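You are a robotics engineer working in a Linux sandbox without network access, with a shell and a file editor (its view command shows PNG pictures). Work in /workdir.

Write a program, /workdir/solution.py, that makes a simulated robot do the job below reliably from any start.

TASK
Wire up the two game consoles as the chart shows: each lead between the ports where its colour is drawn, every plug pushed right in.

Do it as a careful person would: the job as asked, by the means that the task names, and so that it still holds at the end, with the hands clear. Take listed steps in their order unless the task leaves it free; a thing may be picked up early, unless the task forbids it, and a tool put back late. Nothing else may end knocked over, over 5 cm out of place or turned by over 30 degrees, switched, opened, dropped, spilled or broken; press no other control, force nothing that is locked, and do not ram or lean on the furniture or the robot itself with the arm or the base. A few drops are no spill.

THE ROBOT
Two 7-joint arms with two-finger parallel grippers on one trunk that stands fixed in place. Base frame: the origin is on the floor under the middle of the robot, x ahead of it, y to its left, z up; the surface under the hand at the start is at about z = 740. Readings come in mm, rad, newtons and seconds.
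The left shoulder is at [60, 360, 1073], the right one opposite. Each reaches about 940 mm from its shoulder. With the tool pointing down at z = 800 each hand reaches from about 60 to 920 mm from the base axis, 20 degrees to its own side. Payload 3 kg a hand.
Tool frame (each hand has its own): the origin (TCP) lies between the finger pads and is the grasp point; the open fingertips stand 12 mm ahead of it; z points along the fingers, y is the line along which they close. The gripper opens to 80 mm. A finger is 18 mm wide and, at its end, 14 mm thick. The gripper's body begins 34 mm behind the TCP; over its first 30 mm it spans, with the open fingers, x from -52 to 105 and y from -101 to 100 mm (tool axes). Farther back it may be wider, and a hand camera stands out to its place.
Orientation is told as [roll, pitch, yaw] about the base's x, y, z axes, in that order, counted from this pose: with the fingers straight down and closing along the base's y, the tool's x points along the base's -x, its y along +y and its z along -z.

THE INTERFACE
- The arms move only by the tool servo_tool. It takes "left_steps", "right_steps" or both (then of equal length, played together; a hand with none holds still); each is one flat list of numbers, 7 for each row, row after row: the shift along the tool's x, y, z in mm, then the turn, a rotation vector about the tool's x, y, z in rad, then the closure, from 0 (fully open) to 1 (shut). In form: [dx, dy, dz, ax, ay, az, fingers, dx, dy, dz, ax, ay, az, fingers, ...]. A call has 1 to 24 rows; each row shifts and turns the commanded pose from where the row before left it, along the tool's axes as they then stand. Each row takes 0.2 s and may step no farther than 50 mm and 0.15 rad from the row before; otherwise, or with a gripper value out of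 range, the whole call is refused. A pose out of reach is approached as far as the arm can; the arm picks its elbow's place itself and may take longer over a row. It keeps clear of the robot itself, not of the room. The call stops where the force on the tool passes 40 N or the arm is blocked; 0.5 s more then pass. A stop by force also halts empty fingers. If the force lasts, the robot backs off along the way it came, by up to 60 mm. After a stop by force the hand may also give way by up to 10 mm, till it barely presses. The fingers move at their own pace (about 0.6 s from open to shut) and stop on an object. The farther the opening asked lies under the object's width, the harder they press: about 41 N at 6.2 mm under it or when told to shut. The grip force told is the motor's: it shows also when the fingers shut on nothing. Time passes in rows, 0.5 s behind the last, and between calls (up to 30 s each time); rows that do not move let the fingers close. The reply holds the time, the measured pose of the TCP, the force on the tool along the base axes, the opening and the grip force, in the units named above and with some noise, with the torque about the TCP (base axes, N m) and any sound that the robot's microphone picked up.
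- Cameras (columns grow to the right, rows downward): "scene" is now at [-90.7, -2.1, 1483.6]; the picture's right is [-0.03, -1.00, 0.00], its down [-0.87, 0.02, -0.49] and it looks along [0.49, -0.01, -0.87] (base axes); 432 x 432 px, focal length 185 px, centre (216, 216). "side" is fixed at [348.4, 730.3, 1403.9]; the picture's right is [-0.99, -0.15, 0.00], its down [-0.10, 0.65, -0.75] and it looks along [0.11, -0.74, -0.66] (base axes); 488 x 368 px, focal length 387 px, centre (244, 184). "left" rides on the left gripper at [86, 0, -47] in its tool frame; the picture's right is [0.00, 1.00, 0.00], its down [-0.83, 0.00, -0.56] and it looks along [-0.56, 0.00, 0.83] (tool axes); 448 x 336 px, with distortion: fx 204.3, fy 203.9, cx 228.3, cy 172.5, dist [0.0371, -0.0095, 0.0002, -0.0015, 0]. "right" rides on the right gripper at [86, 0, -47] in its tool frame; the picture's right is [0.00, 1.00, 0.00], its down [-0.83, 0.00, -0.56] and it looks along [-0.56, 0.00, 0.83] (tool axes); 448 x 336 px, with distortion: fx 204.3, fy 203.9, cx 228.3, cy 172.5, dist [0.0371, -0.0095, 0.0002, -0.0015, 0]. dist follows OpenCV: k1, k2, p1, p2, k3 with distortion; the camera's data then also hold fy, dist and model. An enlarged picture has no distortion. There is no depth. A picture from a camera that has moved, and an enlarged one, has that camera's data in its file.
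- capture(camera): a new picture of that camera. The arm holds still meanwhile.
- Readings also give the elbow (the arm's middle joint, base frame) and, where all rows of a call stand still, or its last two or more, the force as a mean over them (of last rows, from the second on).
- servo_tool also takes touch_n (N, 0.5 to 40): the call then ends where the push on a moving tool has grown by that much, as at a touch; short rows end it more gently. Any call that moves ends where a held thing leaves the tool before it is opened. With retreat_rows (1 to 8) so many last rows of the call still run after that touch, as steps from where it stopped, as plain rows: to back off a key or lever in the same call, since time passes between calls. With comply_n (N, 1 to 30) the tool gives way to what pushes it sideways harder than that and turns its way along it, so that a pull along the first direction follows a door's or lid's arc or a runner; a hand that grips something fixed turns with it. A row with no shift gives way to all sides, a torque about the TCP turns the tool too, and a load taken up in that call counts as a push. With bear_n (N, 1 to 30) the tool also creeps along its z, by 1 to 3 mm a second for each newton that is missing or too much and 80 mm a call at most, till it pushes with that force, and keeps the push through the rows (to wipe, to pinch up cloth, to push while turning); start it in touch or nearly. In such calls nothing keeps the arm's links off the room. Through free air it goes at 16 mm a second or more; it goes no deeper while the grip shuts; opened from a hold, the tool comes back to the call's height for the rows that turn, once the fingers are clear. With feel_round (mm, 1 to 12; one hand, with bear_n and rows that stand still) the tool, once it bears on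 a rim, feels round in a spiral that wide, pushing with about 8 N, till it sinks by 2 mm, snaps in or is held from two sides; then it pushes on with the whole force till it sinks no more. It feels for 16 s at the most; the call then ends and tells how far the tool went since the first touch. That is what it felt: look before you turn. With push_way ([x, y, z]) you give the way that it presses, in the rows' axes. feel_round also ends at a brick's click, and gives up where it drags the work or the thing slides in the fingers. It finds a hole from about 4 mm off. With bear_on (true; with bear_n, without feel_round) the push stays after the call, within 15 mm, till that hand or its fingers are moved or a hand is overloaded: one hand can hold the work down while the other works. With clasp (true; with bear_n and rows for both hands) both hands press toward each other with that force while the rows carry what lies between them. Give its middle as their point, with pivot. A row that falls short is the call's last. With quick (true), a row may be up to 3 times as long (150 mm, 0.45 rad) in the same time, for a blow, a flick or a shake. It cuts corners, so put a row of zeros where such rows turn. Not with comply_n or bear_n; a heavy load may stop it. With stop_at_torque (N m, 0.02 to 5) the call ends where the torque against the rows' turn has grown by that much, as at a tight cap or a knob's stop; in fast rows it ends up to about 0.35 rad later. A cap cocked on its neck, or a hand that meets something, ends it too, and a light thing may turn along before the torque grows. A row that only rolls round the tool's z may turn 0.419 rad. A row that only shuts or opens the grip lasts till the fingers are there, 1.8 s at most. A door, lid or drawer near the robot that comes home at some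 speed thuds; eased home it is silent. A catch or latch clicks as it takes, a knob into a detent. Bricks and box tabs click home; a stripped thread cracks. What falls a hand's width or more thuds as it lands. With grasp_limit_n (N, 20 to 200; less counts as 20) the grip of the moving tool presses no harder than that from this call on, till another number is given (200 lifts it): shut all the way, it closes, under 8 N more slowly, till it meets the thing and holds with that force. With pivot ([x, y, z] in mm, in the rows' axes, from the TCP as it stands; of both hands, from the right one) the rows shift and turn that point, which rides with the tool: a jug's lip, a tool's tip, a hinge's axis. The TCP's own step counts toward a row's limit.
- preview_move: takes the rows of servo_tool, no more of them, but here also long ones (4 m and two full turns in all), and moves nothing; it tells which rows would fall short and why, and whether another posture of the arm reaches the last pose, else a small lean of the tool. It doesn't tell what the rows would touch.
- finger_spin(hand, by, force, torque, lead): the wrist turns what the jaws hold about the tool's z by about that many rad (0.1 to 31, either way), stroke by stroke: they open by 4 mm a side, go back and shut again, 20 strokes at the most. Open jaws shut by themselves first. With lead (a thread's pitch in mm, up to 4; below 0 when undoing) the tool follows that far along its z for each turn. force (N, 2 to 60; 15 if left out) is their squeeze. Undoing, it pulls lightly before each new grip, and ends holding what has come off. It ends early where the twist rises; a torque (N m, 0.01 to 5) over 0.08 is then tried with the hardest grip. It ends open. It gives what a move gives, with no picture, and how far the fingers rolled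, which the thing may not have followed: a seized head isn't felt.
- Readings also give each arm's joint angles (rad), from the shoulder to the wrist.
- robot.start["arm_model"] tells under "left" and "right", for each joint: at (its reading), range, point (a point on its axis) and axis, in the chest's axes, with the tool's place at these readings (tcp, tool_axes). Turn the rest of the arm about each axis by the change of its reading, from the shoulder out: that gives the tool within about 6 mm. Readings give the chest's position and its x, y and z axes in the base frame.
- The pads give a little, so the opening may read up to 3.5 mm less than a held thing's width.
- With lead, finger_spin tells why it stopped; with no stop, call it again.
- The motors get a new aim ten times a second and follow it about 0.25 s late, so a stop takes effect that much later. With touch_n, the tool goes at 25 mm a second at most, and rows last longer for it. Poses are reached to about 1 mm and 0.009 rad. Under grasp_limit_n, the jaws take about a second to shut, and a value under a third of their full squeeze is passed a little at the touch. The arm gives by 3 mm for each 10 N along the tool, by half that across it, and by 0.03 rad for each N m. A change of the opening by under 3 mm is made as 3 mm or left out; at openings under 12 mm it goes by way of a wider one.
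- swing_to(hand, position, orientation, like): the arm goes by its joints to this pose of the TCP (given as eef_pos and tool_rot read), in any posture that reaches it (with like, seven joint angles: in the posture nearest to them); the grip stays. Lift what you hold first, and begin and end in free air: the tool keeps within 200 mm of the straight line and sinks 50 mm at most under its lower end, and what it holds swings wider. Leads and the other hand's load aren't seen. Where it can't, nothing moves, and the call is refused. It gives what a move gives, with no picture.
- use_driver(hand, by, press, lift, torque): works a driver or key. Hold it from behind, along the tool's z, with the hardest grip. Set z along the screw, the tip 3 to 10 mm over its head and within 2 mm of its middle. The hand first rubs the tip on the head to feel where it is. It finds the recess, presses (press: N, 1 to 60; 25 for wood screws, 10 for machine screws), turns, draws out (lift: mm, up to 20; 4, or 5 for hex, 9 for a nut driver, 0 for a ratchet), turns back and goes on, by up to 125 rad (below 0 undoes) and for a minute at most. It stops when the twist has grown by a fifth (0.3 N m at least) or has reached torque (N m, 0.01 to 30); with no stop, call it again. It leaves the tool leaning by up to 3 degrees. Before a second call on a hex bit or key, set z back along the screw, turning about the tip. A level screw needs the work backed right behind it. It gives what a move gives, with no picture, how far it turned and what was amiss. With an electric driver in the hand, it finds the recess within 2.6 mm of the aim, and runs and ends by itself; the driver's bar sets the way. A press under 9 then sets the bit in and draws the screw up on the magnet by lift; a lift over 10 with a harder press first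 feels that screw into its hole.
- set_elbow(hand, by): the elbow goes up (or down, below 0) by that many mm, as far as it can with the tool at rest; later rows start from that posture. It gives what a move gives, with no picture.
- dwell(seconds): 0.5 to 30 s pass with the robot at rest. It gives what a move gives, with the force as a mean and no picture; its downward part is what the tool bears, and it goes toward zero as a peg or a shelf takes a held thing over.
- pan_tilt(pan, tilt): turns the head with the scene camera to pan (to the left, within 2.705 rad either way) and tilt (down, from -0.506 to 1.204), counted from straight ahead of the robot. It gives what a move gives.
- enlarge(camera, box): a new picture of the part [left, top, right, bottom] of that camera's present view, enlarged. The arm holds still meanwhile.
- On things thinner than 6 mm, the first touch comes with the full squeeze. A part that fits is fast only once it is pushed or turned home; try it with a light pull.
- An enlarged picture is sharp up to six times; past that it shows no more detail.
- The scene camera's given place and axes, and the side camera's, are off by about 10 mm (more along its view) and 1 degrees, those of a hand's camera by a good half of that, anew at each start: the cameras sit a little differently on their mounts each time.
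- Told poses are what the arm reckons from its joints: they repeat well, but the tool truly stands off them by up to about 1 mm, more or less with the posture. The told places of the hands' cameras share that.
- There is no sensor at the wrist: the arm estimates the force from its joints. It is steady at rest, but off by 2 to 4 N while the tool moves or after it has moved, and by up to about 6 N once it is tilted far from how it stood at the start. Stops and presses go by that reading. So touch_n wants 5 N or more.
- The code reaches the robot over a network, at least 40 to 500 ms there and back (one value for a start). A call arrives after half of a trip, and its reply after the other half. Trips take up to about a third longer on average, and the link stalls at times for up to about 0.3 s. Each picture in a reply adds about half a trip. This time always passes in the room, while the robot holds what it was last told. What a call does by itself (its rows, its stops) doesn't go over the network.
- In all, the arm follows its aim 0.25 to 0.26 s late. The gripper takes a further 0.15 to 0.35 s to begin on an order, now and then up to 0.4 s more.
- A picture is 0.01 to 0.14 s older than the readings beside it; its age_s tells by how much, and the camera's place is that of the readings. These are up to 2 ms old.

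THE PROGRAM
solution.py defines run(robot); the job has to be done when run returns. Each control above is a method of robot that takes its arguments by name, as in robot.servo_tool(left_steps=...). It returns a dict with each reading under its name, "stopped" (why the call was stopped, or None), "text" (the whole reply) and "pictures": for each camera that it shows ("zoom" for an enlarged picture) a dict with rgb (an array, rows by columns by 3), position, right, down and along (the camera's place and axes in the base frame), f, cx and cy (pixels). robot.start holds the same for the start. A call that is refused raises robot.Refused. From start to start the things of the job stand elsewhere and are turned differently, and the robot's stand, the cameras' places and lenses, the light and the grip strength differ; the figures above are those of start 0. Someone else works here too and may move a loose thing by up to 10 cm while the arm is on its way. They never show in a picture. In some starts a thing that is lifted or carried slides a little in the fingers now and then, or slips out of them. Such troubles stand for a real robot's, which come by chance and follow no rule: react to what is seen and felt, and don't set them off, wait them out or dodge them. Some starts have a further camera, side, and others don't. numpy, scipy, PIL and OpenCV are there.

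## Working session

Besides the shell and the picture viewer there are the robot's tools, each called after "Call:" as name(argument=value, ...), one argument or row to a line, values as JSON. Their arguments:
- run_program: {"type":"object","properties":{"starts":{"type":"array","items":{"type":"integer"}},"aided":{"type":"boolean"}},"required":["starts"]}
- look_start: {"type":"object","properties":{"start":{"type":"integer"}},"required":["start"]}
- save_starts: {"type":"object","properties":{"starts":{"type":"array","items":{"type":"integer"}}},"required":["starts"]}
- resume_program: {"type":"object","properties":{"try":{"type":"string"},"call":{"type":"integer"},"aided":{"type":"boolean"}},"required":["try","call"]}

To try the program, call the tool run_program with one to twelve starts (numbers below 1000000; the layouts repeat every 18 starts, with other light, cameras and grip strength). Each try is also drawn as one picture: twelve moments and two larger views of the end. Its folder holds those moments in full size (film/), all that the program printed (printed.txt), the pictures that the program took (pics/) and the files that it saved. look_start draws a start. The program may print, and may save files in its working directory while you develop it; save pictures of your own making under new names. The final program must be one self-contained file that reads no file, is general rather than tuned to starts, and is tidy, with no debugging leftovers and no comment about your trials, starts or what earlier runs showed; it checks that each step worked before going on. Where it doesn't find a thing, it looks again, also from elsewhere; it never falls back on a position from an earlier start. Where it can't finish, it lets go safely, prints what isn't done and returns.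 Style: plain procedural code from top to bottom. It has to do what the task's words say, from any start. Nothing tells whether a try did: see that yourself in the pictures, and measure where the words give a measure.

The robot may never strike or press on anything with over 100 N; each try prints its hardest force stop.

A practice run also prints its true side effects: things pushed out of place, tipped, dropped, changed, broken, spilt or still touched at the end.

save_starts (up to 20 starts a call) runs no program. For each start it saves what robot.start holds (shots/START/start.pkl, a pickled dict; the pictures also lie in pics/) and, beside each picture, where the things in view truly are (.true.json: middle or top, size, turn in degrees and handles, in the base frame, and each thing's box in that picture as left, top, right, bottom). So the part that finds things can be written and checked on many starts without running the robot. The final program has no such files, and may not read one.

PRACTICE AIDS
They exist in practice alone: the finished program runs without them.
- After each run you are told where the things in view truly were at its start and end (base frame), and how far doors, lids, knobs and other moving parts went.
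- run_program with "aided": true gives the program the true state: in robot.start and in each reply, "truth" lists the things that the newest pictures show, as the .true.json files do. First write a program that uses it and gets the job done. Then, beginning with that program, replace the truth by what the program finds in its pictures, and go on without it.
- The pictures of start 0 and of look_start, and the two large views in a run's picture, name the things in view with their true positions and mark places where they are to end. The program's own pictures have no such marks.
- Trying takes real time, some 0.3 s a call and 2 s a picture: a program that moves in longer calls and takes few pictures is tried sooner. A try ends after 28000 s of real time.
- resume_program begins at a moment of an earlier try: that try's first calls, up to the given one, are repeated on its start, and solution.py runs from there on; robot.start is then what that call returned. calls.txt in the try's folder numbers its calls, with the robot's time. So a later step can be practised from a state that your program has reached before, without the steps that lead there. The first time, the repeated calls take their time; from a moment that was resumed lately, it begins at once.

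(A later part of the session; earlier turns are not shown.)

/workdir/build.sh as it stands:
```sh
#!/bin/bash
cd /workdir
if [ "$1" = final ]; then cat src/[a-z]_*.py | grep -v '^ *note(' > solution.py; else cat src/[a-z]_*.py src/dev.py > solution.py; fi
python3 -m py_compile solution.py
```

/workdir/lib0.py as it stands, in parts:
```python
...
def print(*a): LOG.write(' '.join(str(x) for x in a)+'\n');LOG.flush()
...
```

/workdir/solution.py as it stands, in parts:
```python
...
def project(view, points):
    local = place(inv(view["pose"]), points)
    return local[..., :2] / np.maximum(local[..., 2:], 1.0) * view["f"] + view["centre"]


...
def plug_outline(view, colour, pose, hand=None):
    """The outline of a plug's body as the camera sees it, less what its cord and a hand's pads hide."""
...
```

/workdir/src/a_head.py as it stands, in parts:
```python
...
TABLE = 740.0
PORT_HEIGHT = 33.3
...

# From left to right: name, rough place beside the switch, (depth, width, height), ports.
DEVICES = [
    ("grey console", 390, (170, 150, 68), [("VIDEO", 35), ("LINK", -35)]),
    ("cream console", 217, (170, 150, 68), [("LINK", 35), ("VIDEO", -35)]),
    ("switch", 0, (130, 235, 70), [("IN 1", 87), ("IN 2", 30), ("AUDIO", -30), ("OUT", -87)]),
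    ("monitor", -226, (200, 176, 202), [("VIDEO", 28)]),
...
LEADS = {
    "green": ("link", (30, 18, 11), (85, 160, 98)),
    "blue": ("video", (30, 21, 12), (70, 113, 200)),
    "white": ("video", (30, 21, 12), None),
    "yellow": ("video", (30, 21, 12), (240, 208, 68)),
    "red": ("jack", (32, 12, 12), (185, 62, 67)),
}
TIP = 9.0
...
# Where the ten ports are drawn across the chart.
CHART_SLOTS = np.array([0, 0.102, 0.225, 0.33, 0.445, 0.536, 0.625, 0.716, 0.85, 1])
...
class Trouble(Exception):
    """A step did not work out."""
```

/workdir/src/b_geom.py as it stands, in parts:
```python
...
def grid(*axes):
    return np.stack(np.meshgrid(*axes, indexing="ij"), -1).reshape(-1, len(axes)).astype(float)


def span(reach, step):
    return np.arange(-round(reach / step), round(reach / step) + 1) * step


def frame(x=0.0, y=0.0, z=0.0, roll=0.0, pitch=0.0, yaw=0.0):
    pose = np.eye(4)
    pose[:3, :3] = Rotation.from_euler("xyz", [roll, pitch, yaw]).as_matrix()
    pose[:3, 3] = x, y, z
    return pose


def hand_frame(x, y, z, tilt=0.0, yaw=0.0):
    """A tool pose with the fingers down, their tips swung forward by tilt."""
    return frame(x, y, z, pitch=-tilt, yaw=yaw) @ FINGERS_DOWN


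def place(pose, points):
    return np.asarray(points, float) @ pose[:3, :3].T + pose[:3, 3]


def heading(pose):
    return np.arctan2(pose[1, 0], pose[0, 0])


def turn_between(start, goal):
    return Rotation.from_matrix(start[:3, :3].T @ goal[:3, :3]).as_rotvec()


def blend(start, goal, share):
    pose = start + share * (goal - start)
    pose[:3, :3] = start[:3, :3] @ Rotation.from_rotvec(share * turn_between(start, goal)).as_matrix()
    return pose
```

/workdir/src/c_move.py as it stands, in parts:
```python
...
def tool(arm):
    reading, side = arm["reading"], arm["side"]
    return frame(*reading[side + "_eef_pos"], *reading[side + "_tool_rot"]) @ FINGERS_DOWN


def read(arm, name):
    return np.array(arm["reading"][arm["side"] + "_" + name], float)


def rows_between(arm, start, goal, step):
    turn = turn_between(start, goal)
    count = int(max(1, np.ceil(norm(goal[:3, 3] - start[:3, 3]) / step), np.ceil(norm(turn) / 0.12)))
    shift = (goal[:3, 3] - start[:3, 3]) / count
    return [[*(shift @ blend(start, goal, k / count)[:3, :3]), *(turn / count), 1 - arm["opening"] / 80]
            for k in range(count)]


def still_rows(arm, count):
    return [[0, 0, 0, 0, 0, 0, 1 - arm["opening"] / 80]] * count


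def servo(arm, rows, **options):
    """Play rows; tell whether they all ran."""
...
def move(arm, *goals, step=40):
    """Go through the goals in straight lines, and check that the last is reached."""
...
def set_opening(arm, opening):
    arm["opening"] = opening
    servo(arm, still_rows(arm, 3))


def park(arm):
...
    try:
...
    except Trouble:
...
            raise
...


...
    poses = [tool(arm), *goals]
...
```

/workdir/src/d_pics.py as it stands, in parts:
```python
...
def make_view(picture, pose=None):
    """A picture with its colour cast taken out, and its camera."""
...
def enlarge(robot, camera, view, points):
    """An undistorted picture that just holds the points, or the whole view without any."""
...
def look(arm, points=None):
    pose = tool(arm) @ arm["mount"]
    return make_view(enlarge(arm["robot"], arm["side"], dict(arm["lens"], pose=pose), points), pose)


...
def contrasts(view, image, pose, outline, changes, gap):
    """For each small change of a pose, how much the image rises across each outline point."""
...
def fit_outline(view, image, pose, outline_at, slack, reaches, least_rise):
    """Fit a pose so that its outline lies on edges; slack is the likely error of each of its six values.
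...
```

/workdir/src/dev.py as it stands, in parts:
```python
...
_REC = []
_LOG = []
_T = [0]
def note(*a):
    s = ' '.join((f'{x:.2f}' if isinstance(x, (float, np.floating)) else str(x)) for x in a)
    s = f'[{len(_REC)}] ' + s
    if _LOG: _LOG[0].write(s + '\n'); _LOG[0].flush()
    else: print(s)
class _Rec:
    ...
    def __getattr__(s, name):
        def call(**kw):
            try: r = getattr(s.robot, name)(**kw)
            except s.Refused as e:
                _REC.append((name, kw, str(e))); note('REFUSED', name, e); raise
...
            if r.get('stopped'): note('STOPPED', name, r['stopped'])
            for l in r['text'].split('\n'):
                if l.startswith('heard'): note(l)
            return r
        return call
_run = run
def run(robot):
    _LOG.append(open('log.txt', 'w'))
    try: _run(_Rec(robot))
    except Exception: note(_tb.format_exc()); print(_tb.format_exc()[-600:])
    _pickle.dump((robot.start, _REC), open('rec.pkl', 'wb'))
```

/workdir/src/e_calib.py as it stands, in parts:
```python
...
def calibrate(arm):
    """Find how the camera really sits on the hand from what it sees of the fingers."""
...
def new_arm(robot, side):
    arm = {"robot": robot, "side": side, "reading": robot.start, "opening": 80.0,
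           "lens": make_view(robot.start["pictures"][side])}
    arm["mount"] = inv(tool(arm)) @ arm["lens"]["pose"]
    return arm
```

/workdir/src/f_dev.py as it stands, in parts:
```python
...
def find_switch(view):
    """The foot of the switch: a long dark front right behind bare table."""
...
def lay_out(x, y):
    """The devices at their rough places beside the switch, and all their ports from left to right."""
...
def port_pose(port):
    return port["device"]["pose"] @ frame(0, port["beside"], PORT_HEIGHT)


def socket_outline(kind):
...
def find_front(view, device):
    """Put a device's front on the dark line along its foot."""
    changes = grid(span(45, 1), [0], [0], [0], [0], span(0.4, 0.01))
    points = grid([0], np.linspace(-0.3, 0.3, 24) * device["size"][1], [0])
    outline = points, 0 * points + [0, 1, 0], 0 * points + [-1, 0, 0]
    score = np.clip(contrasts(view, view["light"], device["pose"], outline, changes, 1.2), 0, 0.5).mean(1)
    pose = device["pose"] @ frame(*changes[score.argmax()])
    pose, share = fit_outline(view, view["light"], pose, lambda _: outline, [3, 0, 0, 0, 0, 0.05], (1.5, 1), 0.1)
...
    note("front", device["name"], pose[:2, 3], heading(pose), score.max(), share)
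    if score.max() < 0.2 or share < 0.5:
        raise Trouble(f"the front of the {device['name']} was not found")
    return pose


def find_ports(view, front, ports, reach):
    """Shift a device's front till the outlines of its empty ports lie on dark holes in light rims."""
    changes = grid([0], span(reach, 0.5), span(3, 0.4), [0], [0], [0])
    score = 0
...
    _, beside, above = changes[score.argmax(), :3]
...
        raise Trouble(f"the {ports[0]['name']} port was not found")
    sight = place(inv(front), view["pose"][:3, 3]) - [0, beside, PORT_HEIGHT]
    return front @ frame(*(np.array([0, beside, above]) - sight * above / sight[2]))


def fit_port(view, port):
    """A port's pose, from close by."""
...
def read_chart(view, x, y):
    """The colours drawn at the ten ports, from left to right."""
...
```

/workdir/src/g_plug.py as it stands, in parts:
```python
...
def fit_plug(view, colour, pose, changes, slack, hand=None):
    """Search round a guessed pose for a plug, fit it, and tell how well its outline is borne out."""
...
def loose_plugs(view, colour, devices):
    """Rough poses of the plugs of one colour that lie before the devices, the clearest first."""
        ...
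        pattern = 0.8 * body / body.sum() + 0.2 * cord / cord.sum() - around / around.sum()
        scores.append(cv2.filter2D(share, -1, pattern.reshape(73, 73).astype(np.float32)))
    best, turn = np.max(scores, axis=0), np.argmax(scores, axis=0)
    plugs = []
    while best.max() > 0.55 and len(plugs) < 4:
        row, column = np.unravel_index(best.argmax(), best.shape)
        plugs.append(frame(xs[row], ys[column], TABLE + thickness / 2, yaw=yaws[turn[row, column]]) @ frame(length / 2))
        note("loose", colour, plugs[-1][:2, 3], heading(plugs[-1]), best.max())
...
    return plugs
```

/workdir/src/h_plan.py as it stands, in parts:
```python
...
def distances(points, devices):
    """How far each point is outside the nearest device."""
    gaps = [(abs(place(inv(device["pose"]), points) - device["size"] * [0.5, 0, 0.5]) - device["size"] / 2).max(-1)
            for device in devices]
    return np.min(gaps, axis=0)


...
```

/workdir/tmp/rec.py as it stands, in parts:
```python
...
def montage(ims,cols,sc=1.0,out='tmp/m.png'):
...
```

```bash
cd /workdir; ls src
python3 - <<'E'
s=open('src/f_dev.py').read()
old=s[s.index('    score = np.mean([np.clip(contrasts(view, view["light"], front @'):s.index('    sight = place(')]
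new='''    score = 0
    for port in ports:
        points, along, outward = socket_outline(port["kind"])
        rise = contrasts(view, view["light"], front @ frame(0, port["beside"], PORT_HEIGHT),
                         (points - 0.4 * outward, along, outward), changes, 0.8)
        score += np.clip(rise, -0.3, 0.3).mean(1) / len(ports)
    _, beside, above = changes[score.argmax(), :3]
    rival = score[abs(changes[:, 1] - beside) > 12].max()
    note("ports", ports[0]["name"], beside, above, score.max(), rival)
    if score.max() < max(0.08, 1.3 * rival):
        raise Trouble(f"the {ports[0]['name']} port was not found")
'''
s=s.replace(old,new)
s=s.replace('''    pose = device["pose"] @ frame(*changes[score.argmax()])
    pose, share = fit_outline(view, view["light"], pose, lambda _: outline, [3, 0, 0, 0, 0, 0.05], (1.5, 1), 0.1)''','''    pose = device["pose"] @ frame(*changes[score.argmax()])
    pose, share = fit_outline(view, view["light"], pose, lambda _: outline, [3, 0, 0, 0, 0, 0.05], (1.5, 1), 0.1)
    pose = pose @ frame(-UNDERCUT)''')
open('src/f_dev.py','w').write(s)
s=open('src/a_head.py').read()
s=s.replace('PORT_HEIGHT = 33.3\n','PORT_HEIGHT = 33.3\nUNDERCUT = 2.2  # the shadow under a device begins this far behind its front\n')
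s=s.replace('[("VIDEO", 37), ("LINK", -37)]','[("VIDEO", 35), ("LINK", -35)]').replace('("grey console", 387','("grey console", 390')
s=s.replace('[("IN 1", 87), ("IN 2", 29), ("AUDIO", -29), ("OUT", -87)]','[("IN 1", 87), ("IN 2", 30), ("AUDIO", -30), ("OUT", -87)]')
s=s.replace('TIP = 9.0\n','''TIP = 9.0
# Ways to hold a plug: the hand's tilt, and how far behind the shoulder it grips.
GRIPS = [(0.1, 18.5), (0.2, 19.5), (0.3, 21.0), (0.4, 23.0), (0.5, 26.5)]
HOVER = 45.0
''')
open('src/a_head.py','w').write(s)
s=open('src/g_plug.py').read()
s=s.replace('''        cv2.circle(best, (int(column), int(row)), 20, 0, -1)
''','''        for x, y, _ in place(plugs[-1], [[-length / 2, 0, 0], [-length - 8, 0, 0]]):
            cv2.circle(best, (round(y - ys[0]), round(x - xs[0])), 17, 0, -1)
''')
open('src/g_plug.py','w').write(s)
s=open('src/c_move.py').read()
s=s[:s.index('def park')]+'''def park(arm):
    """Bring the hand up and to its own side, in a posture like the one it started in."""
    goal = hand_frame(430, 400 if arm["side"] == "left" else -400, 1060)
    x, y, z = tool(arm)[:3, 3]
    try:
        move(arm, hand_frame(x, y, max(z, 1000)), goal)
    except Trouble:
        if tool(arm)[2, 3] < 880:
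            raise
    home = arm["robot"].start[arm["side"] + "_joint angles"]
    if abs(read(arm, "joint angles") - home)[[0, 2, 4]].max() > 0.8 or norm(tool(arm) - goal) > 6:
        arm["reading"] = arm["robot"].swing_to(hand=arm["side"], position=goal[:3, 3].tolist(),
                                               orientation=[0, 0, 0], like=list(home))


def in_reach(arm, *goals):
    poses = [tool(arm), *goals]
    rows = [[*(inv(start) @ goal)[:3, 3], *turn_between(start, goal), 0] for start, goal in zip(poses, goals)]
    reply = arm["robot"].preview_move(**{arm["side"] + "_steps": [float(value) for value in np.ravel(rows)]})
    return "fall short" not in reply["text"]


'''
open('src/c_move.py','w').write(s)
E
cat >> src/h_plan.py <<'E'
def hand_shape(opening):
    """Points on the fingers, the hand with its fittings and the wrist, in the tool frame."""
    parts = [grid([-9, 9], [-opening / 2 - thick, opening / 2 + thick], [z]) for z, thick in ((12, 14), (-10, 20), (-34, 26))]
    for z in np.linspace(-34, -100, 7):
        half = np.interp(z, [-100, -68, -34], [31, 26, 15.5])
        parts.append(grid([-half, half], np.linspace(-101, 101, 21), [z]))
    parts.append(grid([-51.5, -35, 80, 105], [-21, 0, 21], np.linspace(-44.5, -100, 6)))
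    radius, angle, z = grid([60, 100, 145], np.linspace(0, 2 * np.pi, 32), [-155, -215]).T
    return np.vstack(parts + [np.c_[radius * np.cos(angle), radius * np.sin(angle), z]])


def clearance(poses, opening, devices):
    shape = hand_shape(opening)
    return distances(np.vstack([place(pose, shape) for pose in poses]), devices).min()


def travel(arm, goal, devices, step=40):
    """Move to a pose, if need be by way of the open table before the devices."""
    start = tool(arm)
    wanted = min(10, clearance([start, goal], arm["opening"], devices)) - 1
    front = min(device["pose"][0, 3] for device in devices)
    for limit in (np.inf, front - 55, front - 85, front - 120):
        path = [frame(min(0, limit - pose[0, 3])) @ pose for pose in (start, goal)] + [goal]
        passed = [blend(a, b, share) for a, b in zip([start] + path, path) for share in np.linspace(0, 1, 16)]
        if clearance(passed, arm["opening"], devices) >= wanted:
            return move(arm, *(path if limit < np.inf else [goal]), step=step)
    raise Trouble(f"the {arm['side']} hand has no clear way")


def grip_pose(plug, colour, tilt, back, twist=0.0):
    """The tool pose that takes a plug with the fingertips just above what it lies on."""
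    x, y, z = place(plug, [-back, 0, 0])
    z += 12 * np.cos(tilt) + 9 * np.sin(tilt) + 1.6 - LEADS[colour][1][2] / 2
    return hand_frame(x, y, z, tilt, heading(plug) + twist)


def suits_port(held, port, devices):
    """Whether the hand stays clear while it pushes a plug home, even if the device slides back."""
    seated, width = port_pose(port) @ inv(held), LEADS[port["colour"]][1][1]
    slide = max(device["pose"][0, 3] for device in devices) - port["device"]["pose"][0, 3] + 4
    others = [device for device in devices if device is not port["device"]]
    return (clearance([seated], width + 10, [port["device"]]) > 1
            and clearance([seated, frame(slide) @ seated], width + 10, others) > 3)


def plan_grips(plug, port, devices):
    """Grips that keep clear of the devices, best first. One that doesn't suit the port serves to shift the plug."""
    colour, grips = port["colour"], []
    for tilt, back in GRIPS:
        held = inv(grip_pose(np.eye(4), colour, tilt, back))
        suits = suits_port(held, port, devices)
        for twist in span(0.48, 0.12):
            pose = grip_pose(plug, colour, tilt, back, twist)
            opening = LEADS[colour][1][1] / np.cos(twist) + 18 * abs(np.tan(twist)) + 11
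            if clearance([pose, frame(z=HOVER) @ pose], opening, devices) > 4:
                grips.append({"pose": pose, "held": held, "opening": opening, "tilt": tilt,
                              "cost": 10 * (not suits) + tilt + 1.5 * abs(twist)})
    return sorted(grips, key=lambda grip: grip["cost"])


E
cat > src/i_work.py <<'E'
# ---------------------------------------------------------------- the steps of the job

def survey(arm, device, devices):
    """Look at a device's front and bring its pose up to date; give the view."""
    x, y = device["pose"][:2, 3]
    half = device["size"][1] / 2 + 15
    empty = [port for port in device["ports"] if not port["filled"]]
    for back, beside, height in ((115, 0, 160), (135, 30, 130), (110, -30, 140)):
        travel(arm, hand_frame(x - back, y + beside, TABLE + height, 0.15), devices)
        view = look(arm, grid([x - 45, x + 35], [y - half, y + half], [TABLE, TABLE + 45]))
        try:
            front = find_front(view, device)
            device["pose"] = find_ports(view, front, empty, 45) if empty else front
            return view
        except Trouble:
            continue
    raise Trouble(f"the {device['name']} was not made out")


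def plug_in_port(view, port):
    """The pose of the plug that is in a port, or None if there is none."""
    changes = grid(np.arange(-12, 5.0), span(14, 1), [0], [0], [0], span(0.08, 0.08))
    plug, share = fit_plug(view, port["colour"], port_pose(port), changes, [3, 3, 0, 0, 0, 0.05])
    note("in port", port["name"], (inv(port_pose(port)) @ plug)[:3, 3], share)
    return plug if share > 0.5 else None


def choose_plug(arm, port, devices):
    """Look over the table, and give the rough pose of the loose plug that belongs to a port."""
    x, y = port_pose(port)[:2, 3]
    mate = port["mate"]
    for back, beside in ((130, 0), (150, 0.4 * (port_pose(mate)[1, 3] - y)), (190, 0)):
        travel(arm, hand_frame(x - back, y + beside, TABLE + 210, -0.25), devices)
        plugs = [plug for plug in loose_plugs(look(arm), port["colour"], devices)
                 if all(norm(plug[:2, 3] - spot) > 8 for spot in port["false spots"])]
        if plugs and mate["filled"]:
            return plugs[0]
        if plugs:
            return (max if y > port_pose(mate)[1, 3] else min)(plugs[:2], key=lambda plug: plug[1, 3])
    raise Trouble(f"no loose {port['colour']} plug was found")


def pick_up(arm, port, devices):
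    """Take the plug for a port off the table; give its pose in the hand."""
    colour = port["colour"]
    length, width, _ = LEADS[colour][1]
    plug = choose_plug(arm, port, devices)
    grip = next((grip for grip in plan_grips(plug, port, devices)[:40]
                 if in_reach(arm, frame(z=HOVER) @ grip["pose"], grip["pose"])), None)
    if grip is None:
        raise Trouble(f"the {colour} plug lies where it cannot be taken")
    arm["opening"] = grip["opening"]
    travel(arm, frame(z=HOVER) @ grip["pose"], devices)

    view = look(arm, place(plug, grid([-length - 14, 14], [-30, 30], [-6, 6])))
    changes = grid(span(8, 1), span(7, 1), [0], [0], [0], span(0.2, 0.05))
    rough = plug
    plug, share = fit_plug(view, colour, rough, changes, [3, 3, 0, 0, 0, 0.1])
    note("hover", colour, plug[:2, 3], heading(plug), (inv(rough) @ plug)[:2, 3], share)
    if share < 0.5:
        port["false spots"].append(rough[:2, 3])
        raise Trouble(f"the {colour} plug is not where it seemed to be")
    grip = next((again for again in plan_grips(plug, port, devices) if again["tilt"] == grip["tilt"]), grip)
    note("grip", grip["tilt"], grip["cost"], grip["opening"])

    arm["opening"] = grip["opening"]
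    move(arm, frame(z=HOVER) @ grip["pose"], frame(z=18) @ grip["pose"], step=15)
    servo(arm, rows_between(arm, tool(arm), grip["pose"], 2) + still_rows(arm, 1), touch_n=10)
    short = tool(arm)[2, 3] - grip["pose"][2, 3]
    if short > 5:
        raise Trouble(f"something is in the fingers' way at the {colour} plug")
    set_opening(arm, 0)
    note("closed", read(arm, "gripper_width"), read(arm, "grip_force"), short, read(arm, "force"))
    if abs(read(arm, "gripper_width") - width + 0.8) > 1.8:
        raise Trouble(f"the fingers did not close on the {colour} plug")
    held = inv(frame(z=short) @ grip["pose"]) @ grip["pose"] @ grip["held"]
    move(arm, frame(z=HOVER) @ tool(arm), step=12)
    return held


def check_hold(arm, colour):
    if abs(read(arm, "gripper_width") - LEADS[colour][1][1] + 0.8) > 2:
        raise Trouble(f"the {colour} plug slipped out of the fingers")


def put_down(arm):
    """Lower what the fingers hold till it is on the table, and let go of it."""
    pose = tool(arm)
    tips = place(pose, grid([-9, 9], [-10, 10], [12]))[:, 2].min()
    if read(arm, "gripper_width") > 5:
        servo(arm, rows_between(arm, pose, frame(z=TABLE + 2.5 - tips) @ pose, 3), touch_n=8)
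    set_opening(arm, max(read(arm, "gripper_width") + 10, 24))


def withdraw(arm):
    """Draw the open fingers back along themselves till they are above all plugs."""
    pose = tool(arm)
    rise = TABLE + PORT_HEIGHT + 45 - pose[2, 3]
    if rise > 0:
        move(arm, pose @ frame(z=rise / pose[2, 2]), step=15)


def sight(arm, port, held):
    """From just before a port, measure it and the plug in the hand; give both poses."""
    colour = port["colour"]
    check_hold(arm, colour)
    body = place(tool(arm) @ held, grid([-36, 2], [-14, 14], [-9, 9]))
    view = look(arm, np.vstack([body, place(port_pose(port), grid([0], [-13, 13], [-7, 8]))]))
    changes = grid(span(8, 1), span(0.5, 0.5), span(5, 0.5), [0], span(0.24, 0.06), [0])
    plug, share = fit_plug(view, colour, tool(arm) @ held, changes, [2, 0.7, 2, 0, 0.05, 0.02], tool(arm))
    slip = inv(tool(arm) @ held) @ plug
    note("held", colour, slip[:3, 3], Rotation.from_matrix(slip[:3, :3]).as_euler("xyz") * 100, share)
    if share < 0.5:
        raise Trouble(f"the {colour} plug is not held as it should be")
    return fit_port(view, port), inv(tool(arm)) @ plug


def push_home(arm, socket, held):
    """Line the plug up with the port and push till it snaps in; tell whether it did."""
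    for gap in (7, 4.5, 3, 1.5):
        move(arm, socket @ frame(-TIP - gap) @ inv(held), step=5)
    way, rest = socket[:3, 0], read(arm, "force")
    note("lined", (inv(socket) @ tool(arm) @ held)[:3, 3], rest, read(arm, "joint angles"))
    stride, snapped = 4.5, False
    while True:
        rows = rows_between(arm, tool(arm), frame(*(stride * way)) @ tool(arm), 0.75)
        ran = servo(arm, rows + still_rows(arm, 2))
        force = (rest - read(arm, "force")) @ way
        depth = (inv(socket) @ tool(arm) @ held)[0, 3]
        snapped = "snap" in arm["reading"]["text"]
        note("  push", (inv(socket) @ tool(arm) @ held)[:3, 3], force, read(arm, "force") - rest)
        if snapped or not ran or force > 31 or depth > 36:
            break
        stride = 1.5
    if force > 4:
        servo(arm, rows_between(arm, tool(arm), frame(*(-0.16 * (force - 3) * way)) @ tool(arm), 1) + still_rows(arm, 1))
    note("  eased", (inv(socket) @ tool(arm) @ held)[:3, 3], read(arm, "force") - rest)
    return snapped


def connect(arm, port, devices):
    """Fetch a port's plug and push it in."""
    colour = port["colour"]
    survey(arm, port["device"], devices)
    held = pick_up(arm, port, devices)
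    if not suits_port(held, port, devices):
        spot = port_pose(port) @ frame(-45, 0, HOVER + LEADS[colour][1][2] / 2 - PORT_HEIGHT)
        travel(arm, spot @ inv(held), devices, step=20)
        raise Trouble(f"the {colour} plug has to be taken anew")
    low = 12 if tool(arm)[0, 2] > 0.25 else 4
    before = port_pose(port) @ frame(-26, 0, -low) @ inv(held)
    travel(arm, frame(z=low + 18) @ before, devices, step=20)
    move(arm, before, step=10)
    socket, held = sight(arm, port, held)
    if not push_home(arm, socket, held):
        move(arm, frame(*(-30 * socket[:3, 0])) @ tool(arm), step=4)
        raise Trouble(f"the {colour} plug did not go into the {port['name']} port")
    set_opening(arm, LEADS[colour][1][1] + 10)
    withdraw(arm)
    port["filled"] = True
    plug_in_port(survey(arm, port["device"], devices), port)


def let_go(arm):
    if arm["opening"] == 0:
        put_down(arm)
    withdraw(arm)


E
cat > src/z_run.py <<'E'
def arm_for(arms, y):
    """The arm on the side of y, with the other one out of its way."""
    arm, other = (arms["left"], arms["right"]) if y > 0 else (arms["right"], arms["left"])
    if other["busy"]:
        park(other)
    arm["busy"], other["busy"] = True, False
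    return arm


def run(robot):
    arms = {side: new_arm(robot, side) for side in ("left", "right")}
    for arm in arms.values():
        park(arm)
        arm["busy"] = False
        calibrate(arm)
    move(arms["left"], hand_frame(430, -20, 1050))
    x, y = find_switch(look(arms["left"]))
    park(arms["left"])
    robot.pan_tilt(pan=0.0, tilt=0.6)
    scene = make_view(robot.capture(camera="scene")["pictures"]["scene"])
    colours = read_chart(make_view(enlarge(robot, "scene", scene, grid([x + 300], [y - 200, y + 500], [850, 1150]))), x, y)
    devices, ports = lay_out(x, y)
    for port, colour in zip(ports, colours):
        port.update({"colour": colour, "false spots": []})
    for port in ports:
        port["mate"] = next(other for other in ports if other is not port and other["colour"] == port["colour"])
    for device in devices[::-1]:
        survey(arm_for(arms, device["pose"][1, 3]), device, devices)
    for colour in LEADS:
        for port in [port for port in ports if port["colour"] == colour]:
            for attempt in range(3):
                arm = arm_for(arms, port_pose(port)[1, 3])
                note("=====", port["name"], colour, arm["side"], attempt)
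                try:
                    connect(arm, port, devices)
                    break
                except Trouble as trouble:
                    note("TROUBLE", trouble)
                    let_go(arm)
    for arm in arms.values():
        park(arm)
    print([port["name"] for port in ports if not port["filled"]])
E
sed -i 's/_REC.append((name, kw, r))/_REC.append((name, kw, r)); _T[0] = r.get("clock", _T[0])/; s/^_LOG = \[\]/_LOG = []\n_T = [0]/' src/dev.py; ./build.sh; python3 tmp/t3.py | cut -c1-200 | grep -E 'switc|^[yr] '
```

```text
a_head.py
b_geom.py
c_move.py
d_pics.py
dev.py
e_calib.py
f_dev.py
g_plug.py
h_plan.py
z_run.py
[0] switch 526.00 -42.00 0.75
switc [523.86 -38.5  740.  ] ['[523.85 -42.  ] -0.00 0.50 1.00', '3.50 0.00 0.30 0.05'] [86.47 33.25][29.55 33.41][-30.26  33.54][-86.96  33.5 ]
y [-1  0] 0.09 s0.88| y [-1  1] -0.04 s0.81| g [0 1] 0.07 s0.98| g [0 3] 0.07 s0.97| b [0 1] 0.03 s0.97| b [-1  2] 0.03 s0.95| 
r [-3  2] 0.02 s0.96| r [-1 -2] 0.02 s0.90| r [-131   -6] 0.28 s0.60| r [-81  -5] -3.12 s0.58| w [0 0] -0.02 s0.96| w [0 0] -0.02 s0.96| w [-158  178] 2.86 s0.75| w [-79 174] 0.24 s0.64| 
[0] switch 526.00 -38.00 0.69
switc [523.27 -39.92 740.  ] ['[523.8  -38.01] 0.00 0.49 1.00', '-2.00 -0.40 0.30 0.06'] [86.56 33.46][29.92 33.52][-29.86  33.36][-86.71  33.02]
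y [-2  0] 0.07 s0.88| y [0 3] -0.01 s0.81| g [-1  0] 0.04 s0.97| g [ 1 -1] -0.07 s0.96| b [0 2] 0.04 s0.94| b [0 0] -0.09 s0.91| 
r [-3 -3] -0.01 s0.96| r [-1  2] -0.01 s0.93| r [-106    4] -0.14 s0.57| r [14 -2] -0.01 s0.57| w [ 0 -1] -0.02 s0.96| w [-1  2] 0.11 s0.86| w [ 16 -39] -1.06 s0.56| 
[0] switch 728.00 -40.00 0.92
switc [723.82 -39.48 740.  ] ['[723.82 -39.98] -0.01 0.50 1.00', '0.50 0.00 0.30 0.05'] [86.74 33.02][29.73 33.12][-30.07  33.46][-86.67  33.49]
y [-2  0] 0.06 s0.85| y [-1  1] -0.09 s0.85| g [-1  1] 0.03 s0.98| g [0 1] 0.01 s0.97| b [0 1] -0.02 s0.95| b [0 4] 0.02 s0.88| 
r [-2  0] -0.09 s0.95| r [-4 -1] 0.04 s0.95| r [-77  -8] -2.97 s0.59| r [-116   -3] 0.17 s0.59| w [0 2] 0.08 s0.95| w [ 1 -1] -0.05 s0.95| w [ -3 104] -0.31 s0.73| w [18 95] 2.70 s0.66| 
```

Call:
run_program(
  starts=[4],
  aided=true,
)

```text
start 4: the program ran to its end; ended at 719 s after 476 calls; force stops 2, the hardest at 40 N; side effects: none; picture: runs/013_start4/film.png
truly, at the start (base frame, mm): yellow lead middle [482.0, 241.0, 742.0]; yellow plug middle [637.0, 424.0, 746.0], turned -95.0 degrees; yellow plug middle [605.0, 35.0, 746.0], turned -95.0 degrees; green lead middle [499.0, 324.0, 743.0]; green plug middle [597.0, 330.0, 745.0], turned -117.0 degrees; green plug middle [552.0, 241.0, 745.0], turned -117.0 degrees; blue lead middle [562.0, 129.0, 743.0]; blue plug middle [644.0, 180.0, 746.0], turned -88.0 degrees; blue plug middle [648.0, 87.0, 746.0], turned -88.0 degrees; red lead middle [455.0, -189.0, 741.0]; red plug middle [625.0, -37.0, 746.0], turned -100.0 degrees; red plug middle [561.0, -390.0, 746.0], turned -100.0 degrees; white lead middle [562.0, -137.0, 743.0]; white plug middle [656.0, -101.0, 746.0], turned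 -103.0 degrees; white plug middle [632.0, -209.0, 746.0], turned -103.0 degrees; small monitor middle [822.0, -220.0, 841.0], turned -90.0 degrees
truly, at the end (base frame, mm): yellow lead middle [564.0, 240.0, 750.0]; yellow plug middle [709.0, 430.0, 774.0], turned -89.0 degrees; yellow plug middle [709.0, 43.0, 774.0], turned -92.0 degrees; green lead middle [626.0, 310.0, 762.0]; green plug middle [708.0, 360.0, 774.0], turned -90.0 degrees; green plug middle [710.0, 260.0, 774.0], turned -90.0 degrees; blue lead middle [627.0, 146.0, 763.0]; blue plug middle [710.0, 190.0, 774.0], turned -91.0 degrees; blue plug middle [709.0, 100.0, 773.0], turned -91.0 degrees; red lead middle [559.0, -192.0, 746.0]; red plug middle [710.0, -17.0, 774.0], turned -91.0 degrees; red plug middle [684.0, -380.0, 746.0], turned -91.0 degrees; white lead middle [625.0, -133.0, 761.0]; white plug middle [706.0, -74.0, 773.0], turned -90.0 degrees; white plug middle [710.0, -190.0, 774.0], turned -90.0 degrees; speaker middle [791.0, -380.0, 826.0], turned -90.0 degrees
['speaker AUDIO']
```

```bash
cd /workdir
grep -vE 'loose|front|ports' runs/013_start4/log.txt | tr -s ' ' | cut -c1-150 | awk '/=====/{n++} n<=1 || n>=10 || !/push|eased|grip /' | head -150
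```

```text
[8] calib left [-1.44 3.09 12.33 -0.03 -0.32 0.48] 115 0.13
[16] calib right [ 0.62 2.58 -0.29 0.31 0.09 1.11] 115 0.31
[18] switch 724.00 14.00 0.93
[22] chart ['yellow', 'green', 'green', 'blue', 'blue', 'yellow', 'red', 'white', 'white', 'red'] 1.57
[33] ===== grey console LINK green left 0
[40] hover green [610.1 324.18] -0.46 [-1.55 1.2 ] 0.75
[40] grip 0.10 0.10 29.00
[43] closed 17.0 36.5 0.46 [0.1 0.3 2.3]
[47] held green [ 2.48 -0. -1.47] [-0.03 -0.11 -0.42] 1.00
[47] port grey console LINK [0. 0.18 0.16] [724.3 360.18 773.46] 0.50 1.00
[51] lined [-11.08 -0.37 0.93] [0.4 0.1 0.9] [-0.06 0.66 0.05 1.95 -0.07 0.43 0.04]
[52] push [-6.68 -0.28 0.83] 0.20 [-0.2 -0.2 -0.2]
[53] push [-5.08 -0.28 0.03] 2.00 [-2. -0.5 0.2]
[54] push [-4.5 -0.49 -0.21] 4.00 [-4. -0.3 0.5]
[55] push [-3.71 -0.09 -0.03] 6.80 [-6.8 -0.7 1.5]
[56] push [-2.71 0.01 -0.03] 7.50 [-7.5 -0.4 1.6]
[57] push [-1.64 -0.09 0.03] 10.80 [-10.8 -0.3 3.1]
[58] push [-1.34 -0.09 0.03] 11.80 [-11.8 -0.2 3.3]
[59] heard: snap
[59] push [ 1.74 -0.1 -0.21] 8.70 [-8.7 0.1 0.8]
[60] eased [ 1.76 -0.1 -0.17] [-5.5 -0.1 -0.3]
[64] in port grey console LINK [ 0.56 -0.58 0. ] 0.85
[64] ===== cream console LINK green left 0
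[71] hover green [567.3 224.03] -1.12 [-0.33 1.69] 0.76
[74] closed 17.0 35.5 0.46 [0.5 0.7 2.4]
[78] held green [ 2.69 -0.02 -1.48] [-0.03 0.6 -0.54] 0.98
[78] port cream console LINK [0. 0.31 0.24] [724.4 260.31 773.54] 0.50 1.00
[82] lined [-10.56 0.66 0.29] [-0.6 0.1 0.5] [ 0.21 0.68 -0.06 1.92 0.04 0.44 0.15]
[90] heard: snap
[95] in port cream console LINK [-0.16 0.34 0. ] 0.85
[95] ===== cream console VIDEO blue left 0
[102] hover blue [659.03 180.31] 0.04 [-2.09 1.08] 0.79
[105] closed 20.2 36.3 1.16 [1.2 0.4 1.6]
[109] held blue [ 2.6 0.1 -0.14] [-0.01 -1.31 -0.12] 1.00
[109] port cream console VIDEO [0. 0.38 0.66] [724.76 190.4 773.96] 0.50 1.00
[113] lined [-10.19 0.07 0.22] [-0.3 0.1 1.1] [ 0.3 0.72 -0.04 1.84 0.02 0.5 0.26]
[123] heard: snap
[128] in port cream console VIDEO [ 0.53 -0.68 0. ] 0.84
[128] ===== switch IN 1 blue left 0
[135] hover blue [666.54 84.73] -0.29 [-1.73 -0.46] 0.78
[138] closed 20.2 35.4 -0.14 [ 0.1 -0.7 0.9]
[142] held blue [ 0.81 0.04 -1.18] [-0. 1.38 0.04] 0.97
[142] port switch IN 1 [ 0. 0.35 -0.24] [724.82 100.84 773.06] 0.50 1.00
[146] lined [-10.81 -0.06 -0.3 ] [-1. 0.6 0.6] [ 0.44 0.78 -0.05 1.72 -0.02 0.53 0.38]
[153] heard: snap
[158] in port switch IN 1 [-1.2 0.19 0. ] 0.94
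[159] ===== switch OUT white right 0
[166] hover white [ 671.44 -103.89] -0.21 [-2.34 1.43] 0.72
[169] closed 20.2 35.7 0.54 [1.3 0.6 0.7]
[173] held white [ 3.28 -0.33 -0.15] [ 0. 2.22 -1.75] 0.98
[173] port switch OUT [ 0. -0.51 -0.09] [718.68 -72.87 773.21] 0.50 1.00
[177] lined [-10.24 0.72 0.64] [ 0.2 0.7 -1.6] [ 0.54 0.76 -0.14 1.87 -0.54 0.16 0.98]
[185] heard: snap
[190] in port switch OUT [-1.04 0.32 0. ] 0.98
[190] ===== monitor VIDEO white right 0
[197] hover white [ 648.09 -213.09] -0.40 [-1.53 -0.52] 0.52
[200] closed 20.2 36.0 0.05 [ 0.2 -0.6 -0.3]
[204] held white [-18.3 15.07 0.39] [ 3.19 6.12 55.99] 0.59
[204] port monitor VIDEO [0. 0.04 0. ] [ 721.33 -189.47 773.3 ] 0.50 1.00
[208] STOPPED servo_tool stopped in row 2 (right hand): the force on the tool passed its limit at 40 N (the readings are from after the stop); the com
[208] lined [-14.61 0.74 -0.86] [-6.8 -1.2 1.4] [ 0.77 0.79 -0.53 1.97 -0.67 0.16 1.65]
[217] STOPPED servo_tool stopped in row 4 (right hand): the force on the tool passed its limit at 40 N (the readings are from after the stop); the com
[218] TROUBLE the white plug did not go into the monitor VIDEO port
[221] ===== monitor VIDEO white right 1
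[228] hover white [ 685.42 -204.23] -0.35 [-1.25 2.18] 0.56
[231] closed 19.8 36.2 -0.15 [ 0.4 0.6 -0.1]
[235] held white [-5. -1.05 -0.47] [-0.05 0.56 -0.84] 0.79
[235] port monitor VIDEO [ 0. 0.43 -0.18] [ 725.82 -190.12 773.12] 0.50 1.00
[239] lined [-11.87 -0.24 0.2 ] [-13.1 -4.2 6.6] [ 0.46 0.74 -0.3 2. -0.76 -0.09 1.05]
[240] heard: snap
[244] in port monitor VIDEO [0.16 1.09 0. ] 1.00
[245] ===== grey console VIDEO yellow left 0
[252] hover yellow [652.26 423.52] -0.08 [-0.75 2.23] 0.53
[255] closed 20.2 35.9 0.76 [ 0.8 -0.4 1.1]
[259] held yellow [1.33 0.09 0.11] [0. 0.56 0.01] 1.00
[259] port grey console VIDEO [0. 0.9 0.08] [724.3 430.41 773.38] 0.50 1.00
[263] lined [-10.52 -0.46 0.03] [-0.8 0.5 1.2] [ 0.15 0.7 -0.25 1.92 0.37 0.46 -0.36]
[272] heard: snap
[277] in port grey console VIDEO [0.88 1.17 0. ] 0.94
[277] ===== switch IN 2 yellow left 0
[284] hover yellow [620.59 33.71] -0.08 [-0.15 0.18] 0.67
[287] closed 20.2 36.3 1.06 [-0.4 -0.6 0.2]
[291] held yellow [ 2.64 0.04 -0.01] [-0.02 0.45 -0.29] 1.00
[291] port switch IN 2 [0. 0.83 0.15] [722.91 43.91 773.45] 0.50 1.00
[295] lined [-10.45 0.17 0.04] [-1.6 -0.2 0. ] [ 0.64 0.85 -0.19 1.61 0.16 0.61 0.34]
[303] heard: snap
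[308] in port switch IN 2 [-1.36 0.67 0. ] 1.00
[309] ===== switch AUDIO red right 0
[316] hover red [637.42 -38.55] -0.18 [-2.1 -1.54] 0.87
[316] grip 0.20 0.20 23.00
[319] closed 10.6 36.4 0.05 [-0.3 -0.5 1.1]
[323] held red [ 5.12 -0.13 -1.96] [ 0. -5.58 -4.47] 0.68
[323] port switch AUDIO [-0. -0.07 0.16] [720.36 -15.94 773.46] 0.50 1.00
[327] lined [-10.82 -0.05 -0.11] [0. 0.3 0.7] [ 0.22 0.89 0.34 1.57 -0.54 0.64 0.84]
[328] push [-6.05 0.02 -0.66] 2.48 [-2.5 -0.4 -1.1]
[329] push [-5.96 0.02 -0.68] 4.08 [-4.1 -0.4 -1.7]
[330] push [-4.57 -0.28 -0.33] 4.85 [-4.9 -1.2 -1.6]
[331] push [-3.47 -0.34 -0.83] 6.04 [-6.1 -1.7 -1.1]
[332] push [-1.87 -0.24 -0.73] 5.08 [-5.2 -3.2 -0.9]
[333] push [-1.08 -0.11 -0.83] 8.05 [-8.2 -4.1 0.3]
[334] push [-0.9 -0.08 -0.88] 13.14 [-13.3 -4.2 1.6]
[335] push [-0.51 0.07 -0.98] 15.37 [-15.6 -6.3 2. ]
[336] push [ 1.48 -0.4 -1.33] 14.09 [-14.3 -5.7 0.6]
[337] push [ 3.34 -0.42 -1.73] 14.07 [-14.3 -6.2 1.9]
[338] push [ 4.41 -0.48 -1.88] 13.40 [-13.6 -5.5 1.6]
[339] heard: snap
[339] push [ 6.52 -0.56 -1.88] 12.20 [-12.4 -5.5 1.4]
[340] eased [ 6.54 -0.54 -1.93] [-10. -4.9 0.8]
[344] in port switch AUDIO [-3.78 -0.34 0. ] 0.90
[344] ===== speaker AUDIO red right 0
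[351] hover red [ 572.63 -392.77] -0.18 [-3. -1.7] 0.82
[351] grip 0.50 0.50 23.00
[354] closed 10.2 35.7 0.55 [-0.9 -0.6 -0.4]
[358] held red [19.9 -0.08 -1.98] [0.01 5.82 0.18] 0.82
[358] port speaker AUDIO [ 0. 0.3 -0.02] [ 724.76 -379.7 773.28] 0.50 1.00
[362] lined [-11.1 -0.78 -0.39] [ 0.8 0.5 -0.6] [ 0.14 0.7 -0.3 2.21 -0.6 -0.37 0.6 ]
[363] push [-6.9 -0.18 -0.59] 1.30 [-1.3 -0.7 0.1]
[364] push [-4.9 0.03 -0.39] 1.69 [-1.7 -0.9 0.4]
[365] push [-3.9 -0.16 -0.69] 1.10 [-1.1 -0.6 0.5]
[366] push [-2.5 -0.35 -0.39] 1.10 [-1.1 0.6 0.1]
[367] push [-0.4 -0.74 -0.59] 0.81 [-0.8 1. 0.2]
[368] push [ 0.5 -0.74 -0.89] 0.30 [-0.3 0.4 0.2]
[369] push [ 2.7 -0.52 -0.79] 0.40 [-0.4 0.8 0.7]
[370] push [ 3.4 -0.52 -0.79] 0.30 [-0.3 0.7 0.6]
[371] push [ 5.7 -0.6 -0.79] 1.50 [-1.5 0.5 0.7]
[372] push [ 6.8 -0.3 -0.79] 0.60 [-0.6 0.4 0.9]
[373] push [ 7.4 0.01 -1.59] 3.70 [-3.7 0.1 0.9]
[374] push [ 8.18 -0.29 -1.99] 4.70 [-4.7 0.2 0.7]
[375] push [ 9.06 -0.16 -2.58] 7.21 [-7.2 1.4 1.1]
[376] push [ 9.63 -0.05 -3.18] 8.41 [-8.4 0.9 0.5]
[377] push [ 9.7 -0.05 -3.42] 13.80 [-13.8 0.6 1.5]
[378] push [ 9.78 0.05 -3.91] 16.10 [-16.1 0.2 1.5]
[379] push [11.58 -0.41 -3.81] 16.10 [-16.1 0. 2.2]
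[380] push [11.87 -0.04 -3.86] 18.50 [-18.5 0.3 3. ]
[381] push [11.95 -0.04 -3.95] 22.20 [-22.2 0.4 3.7]
[382] push [11.91 -0.08 -4.14] 27.81 [-27.8 2.1 5. ]
[383] push [12.18 -0.14 -4.33] 30.00 [-30. 0.7 5.5]
[384] push [13.58 -0.13 -4.43] 29.81 [-29.8 1.8 5.4]
[385] push [15.38 -0.02 -4.53] 29.00 [-29. 0.8 4.9]
[386] push [16.68 -0.27 -4.53] 29.69 [-29.7 -0.8 5.5]
[387] push [18.38 -0.16 -4.53] 31.70 [-31.7 -0.6 6.5]
[388] eased [18.4 -0.1 -4.44] [-15.3 -0.9 1.3]
[389] TROUBLE the right hand did not get where it was sent
[392] ===== speaker AUDIO red right 1
[399] hover red [ 693.82 -379.28] -0.01 [-3.15 0.71] 0.82
[399] grip 0.50 0.50 23.00
[402] closed 10.2 36.4 -0.85 [1. 0.3 0.7]
[406] held red [20.67 -0.05 -2.81] [0. 8.78 0. ] 0.71
[406] port speaker AUDIO [-0. 0.02 -0.03] [ 724.83 -380. 773.27] 0.50 1.00
[410] lined [-10.21 0.29 -0.25] [ 0.7 -1.3 -1.2] [ 0.29 0.76 -0.47 2.19 -0.7 -0.47 0.78]
```

```bash
cd /workdir; python3 - <<'E'
s=open('src/dev.py').read()
s=s.replace("_run = run\n","""_FITS = []
_fit_plug = fit_plug
def fit_plug(view, colour, pose, changes, slack, hand=None, **kw):
    out = _fit_plug(view, colour, pose, changes, slack, hand, **kw)
    _FITS.append(dict(call=len(_REC), cam=view['pose'], colour=colour, pose=pose, changes=changes, slack=slack, hand=hand, out=out, kw=kw))
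    return out
_run = run
""").replace("_pickle.dump((robot.start, _REC), open('rec.pkl', 'wb'))","_pickle.dump((robot.start, _REC), open('rec.pkl', 'wb')); _pickle.dump(_FITS, open('fits.pkl', 'wb'))")
open('src/dev.py','w').write(s)
E
./build.sh
cat > tmp/replay.py <<'E'
import sys,os; sys.path[:0]=['/workdir','/workdir/tmp']
import solution as S,rec,pickle
run=sys.argv[1];st,R=rec.load(run)
class Refused(Exception): pass
class Fake:
    start=st;Refused=Refused;i=0
    def __getattr__(s,name):
        def call(**kw):
            n,k,r=R[Fake.i];Fake.i+=1
            assert n==name,(Fake.i,n,name)
            if isinstance(r,str): raise Refused(r)
            return r
        return call
os.makedirs('/tmp/rp',exist_ok=True);os.chdir('/tmp/rp');S.run(Fake());os.system(f'cp fits.pkl /workdir/runs/{run}/')
E
cat > tmp/fits.py <<'E'
import sys; sys.path[:0]=['/workdir','/workdir/tmp']
import solution as S,rec,pickle,cv2,numpy as np
def load(run):
    st,R=rec.load(run);F=pickle.load(open(f'runs/{run}/fits.pkl','rb'))
    for f in F:
        i=max(k for k in range(f['call']) if R[k][0]=='enlarge');f['view']=S.make_view(R[i][2]['pictures']['zoom'],f['cam']);f['truth']=R[i][2].get('truth');f['run']=run
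    return F
def draw(f,poses,k=2):
    v=f['view'];im=cv2.resize(np.clip(v['rgb'],0,255).astype('u1'),None,fx=k,fy=k,interpolation=cv2.INTER_CUBIC)
    for pose,c in zip(poses,((0,255,255),(255,0,255))):
        for u in S.project(v,S.place(pose,S.plug_outline(v,f['colour'],pose,f['hand'])[0])): cv2.circle(im,tuple(np.round((u+.5)*k-.5).astype(int)),2,c,-1)
    return (f"{f['run'][4:]} {f['call']}",im,1)
if __name__=='__main__':
    F=load(sys.argv[1]);calls=[int(a) for a in sys.argv[3:]]
    rec.montage([draw(f,[f['pose'],f['out'][0]]) for f in F if f['call'] in calls],int(sys.argv[2]),.5)
E
time python3 tmp/replay.py 013_start4; python3 tmp/fits.py 013_start4 4 47 173 204 235 323 358 406 197 252 316 351 344
```

```text
['speaker AUDIO']
real	0m19.100s
user	0m20.667s
sys	0m1.335s
```

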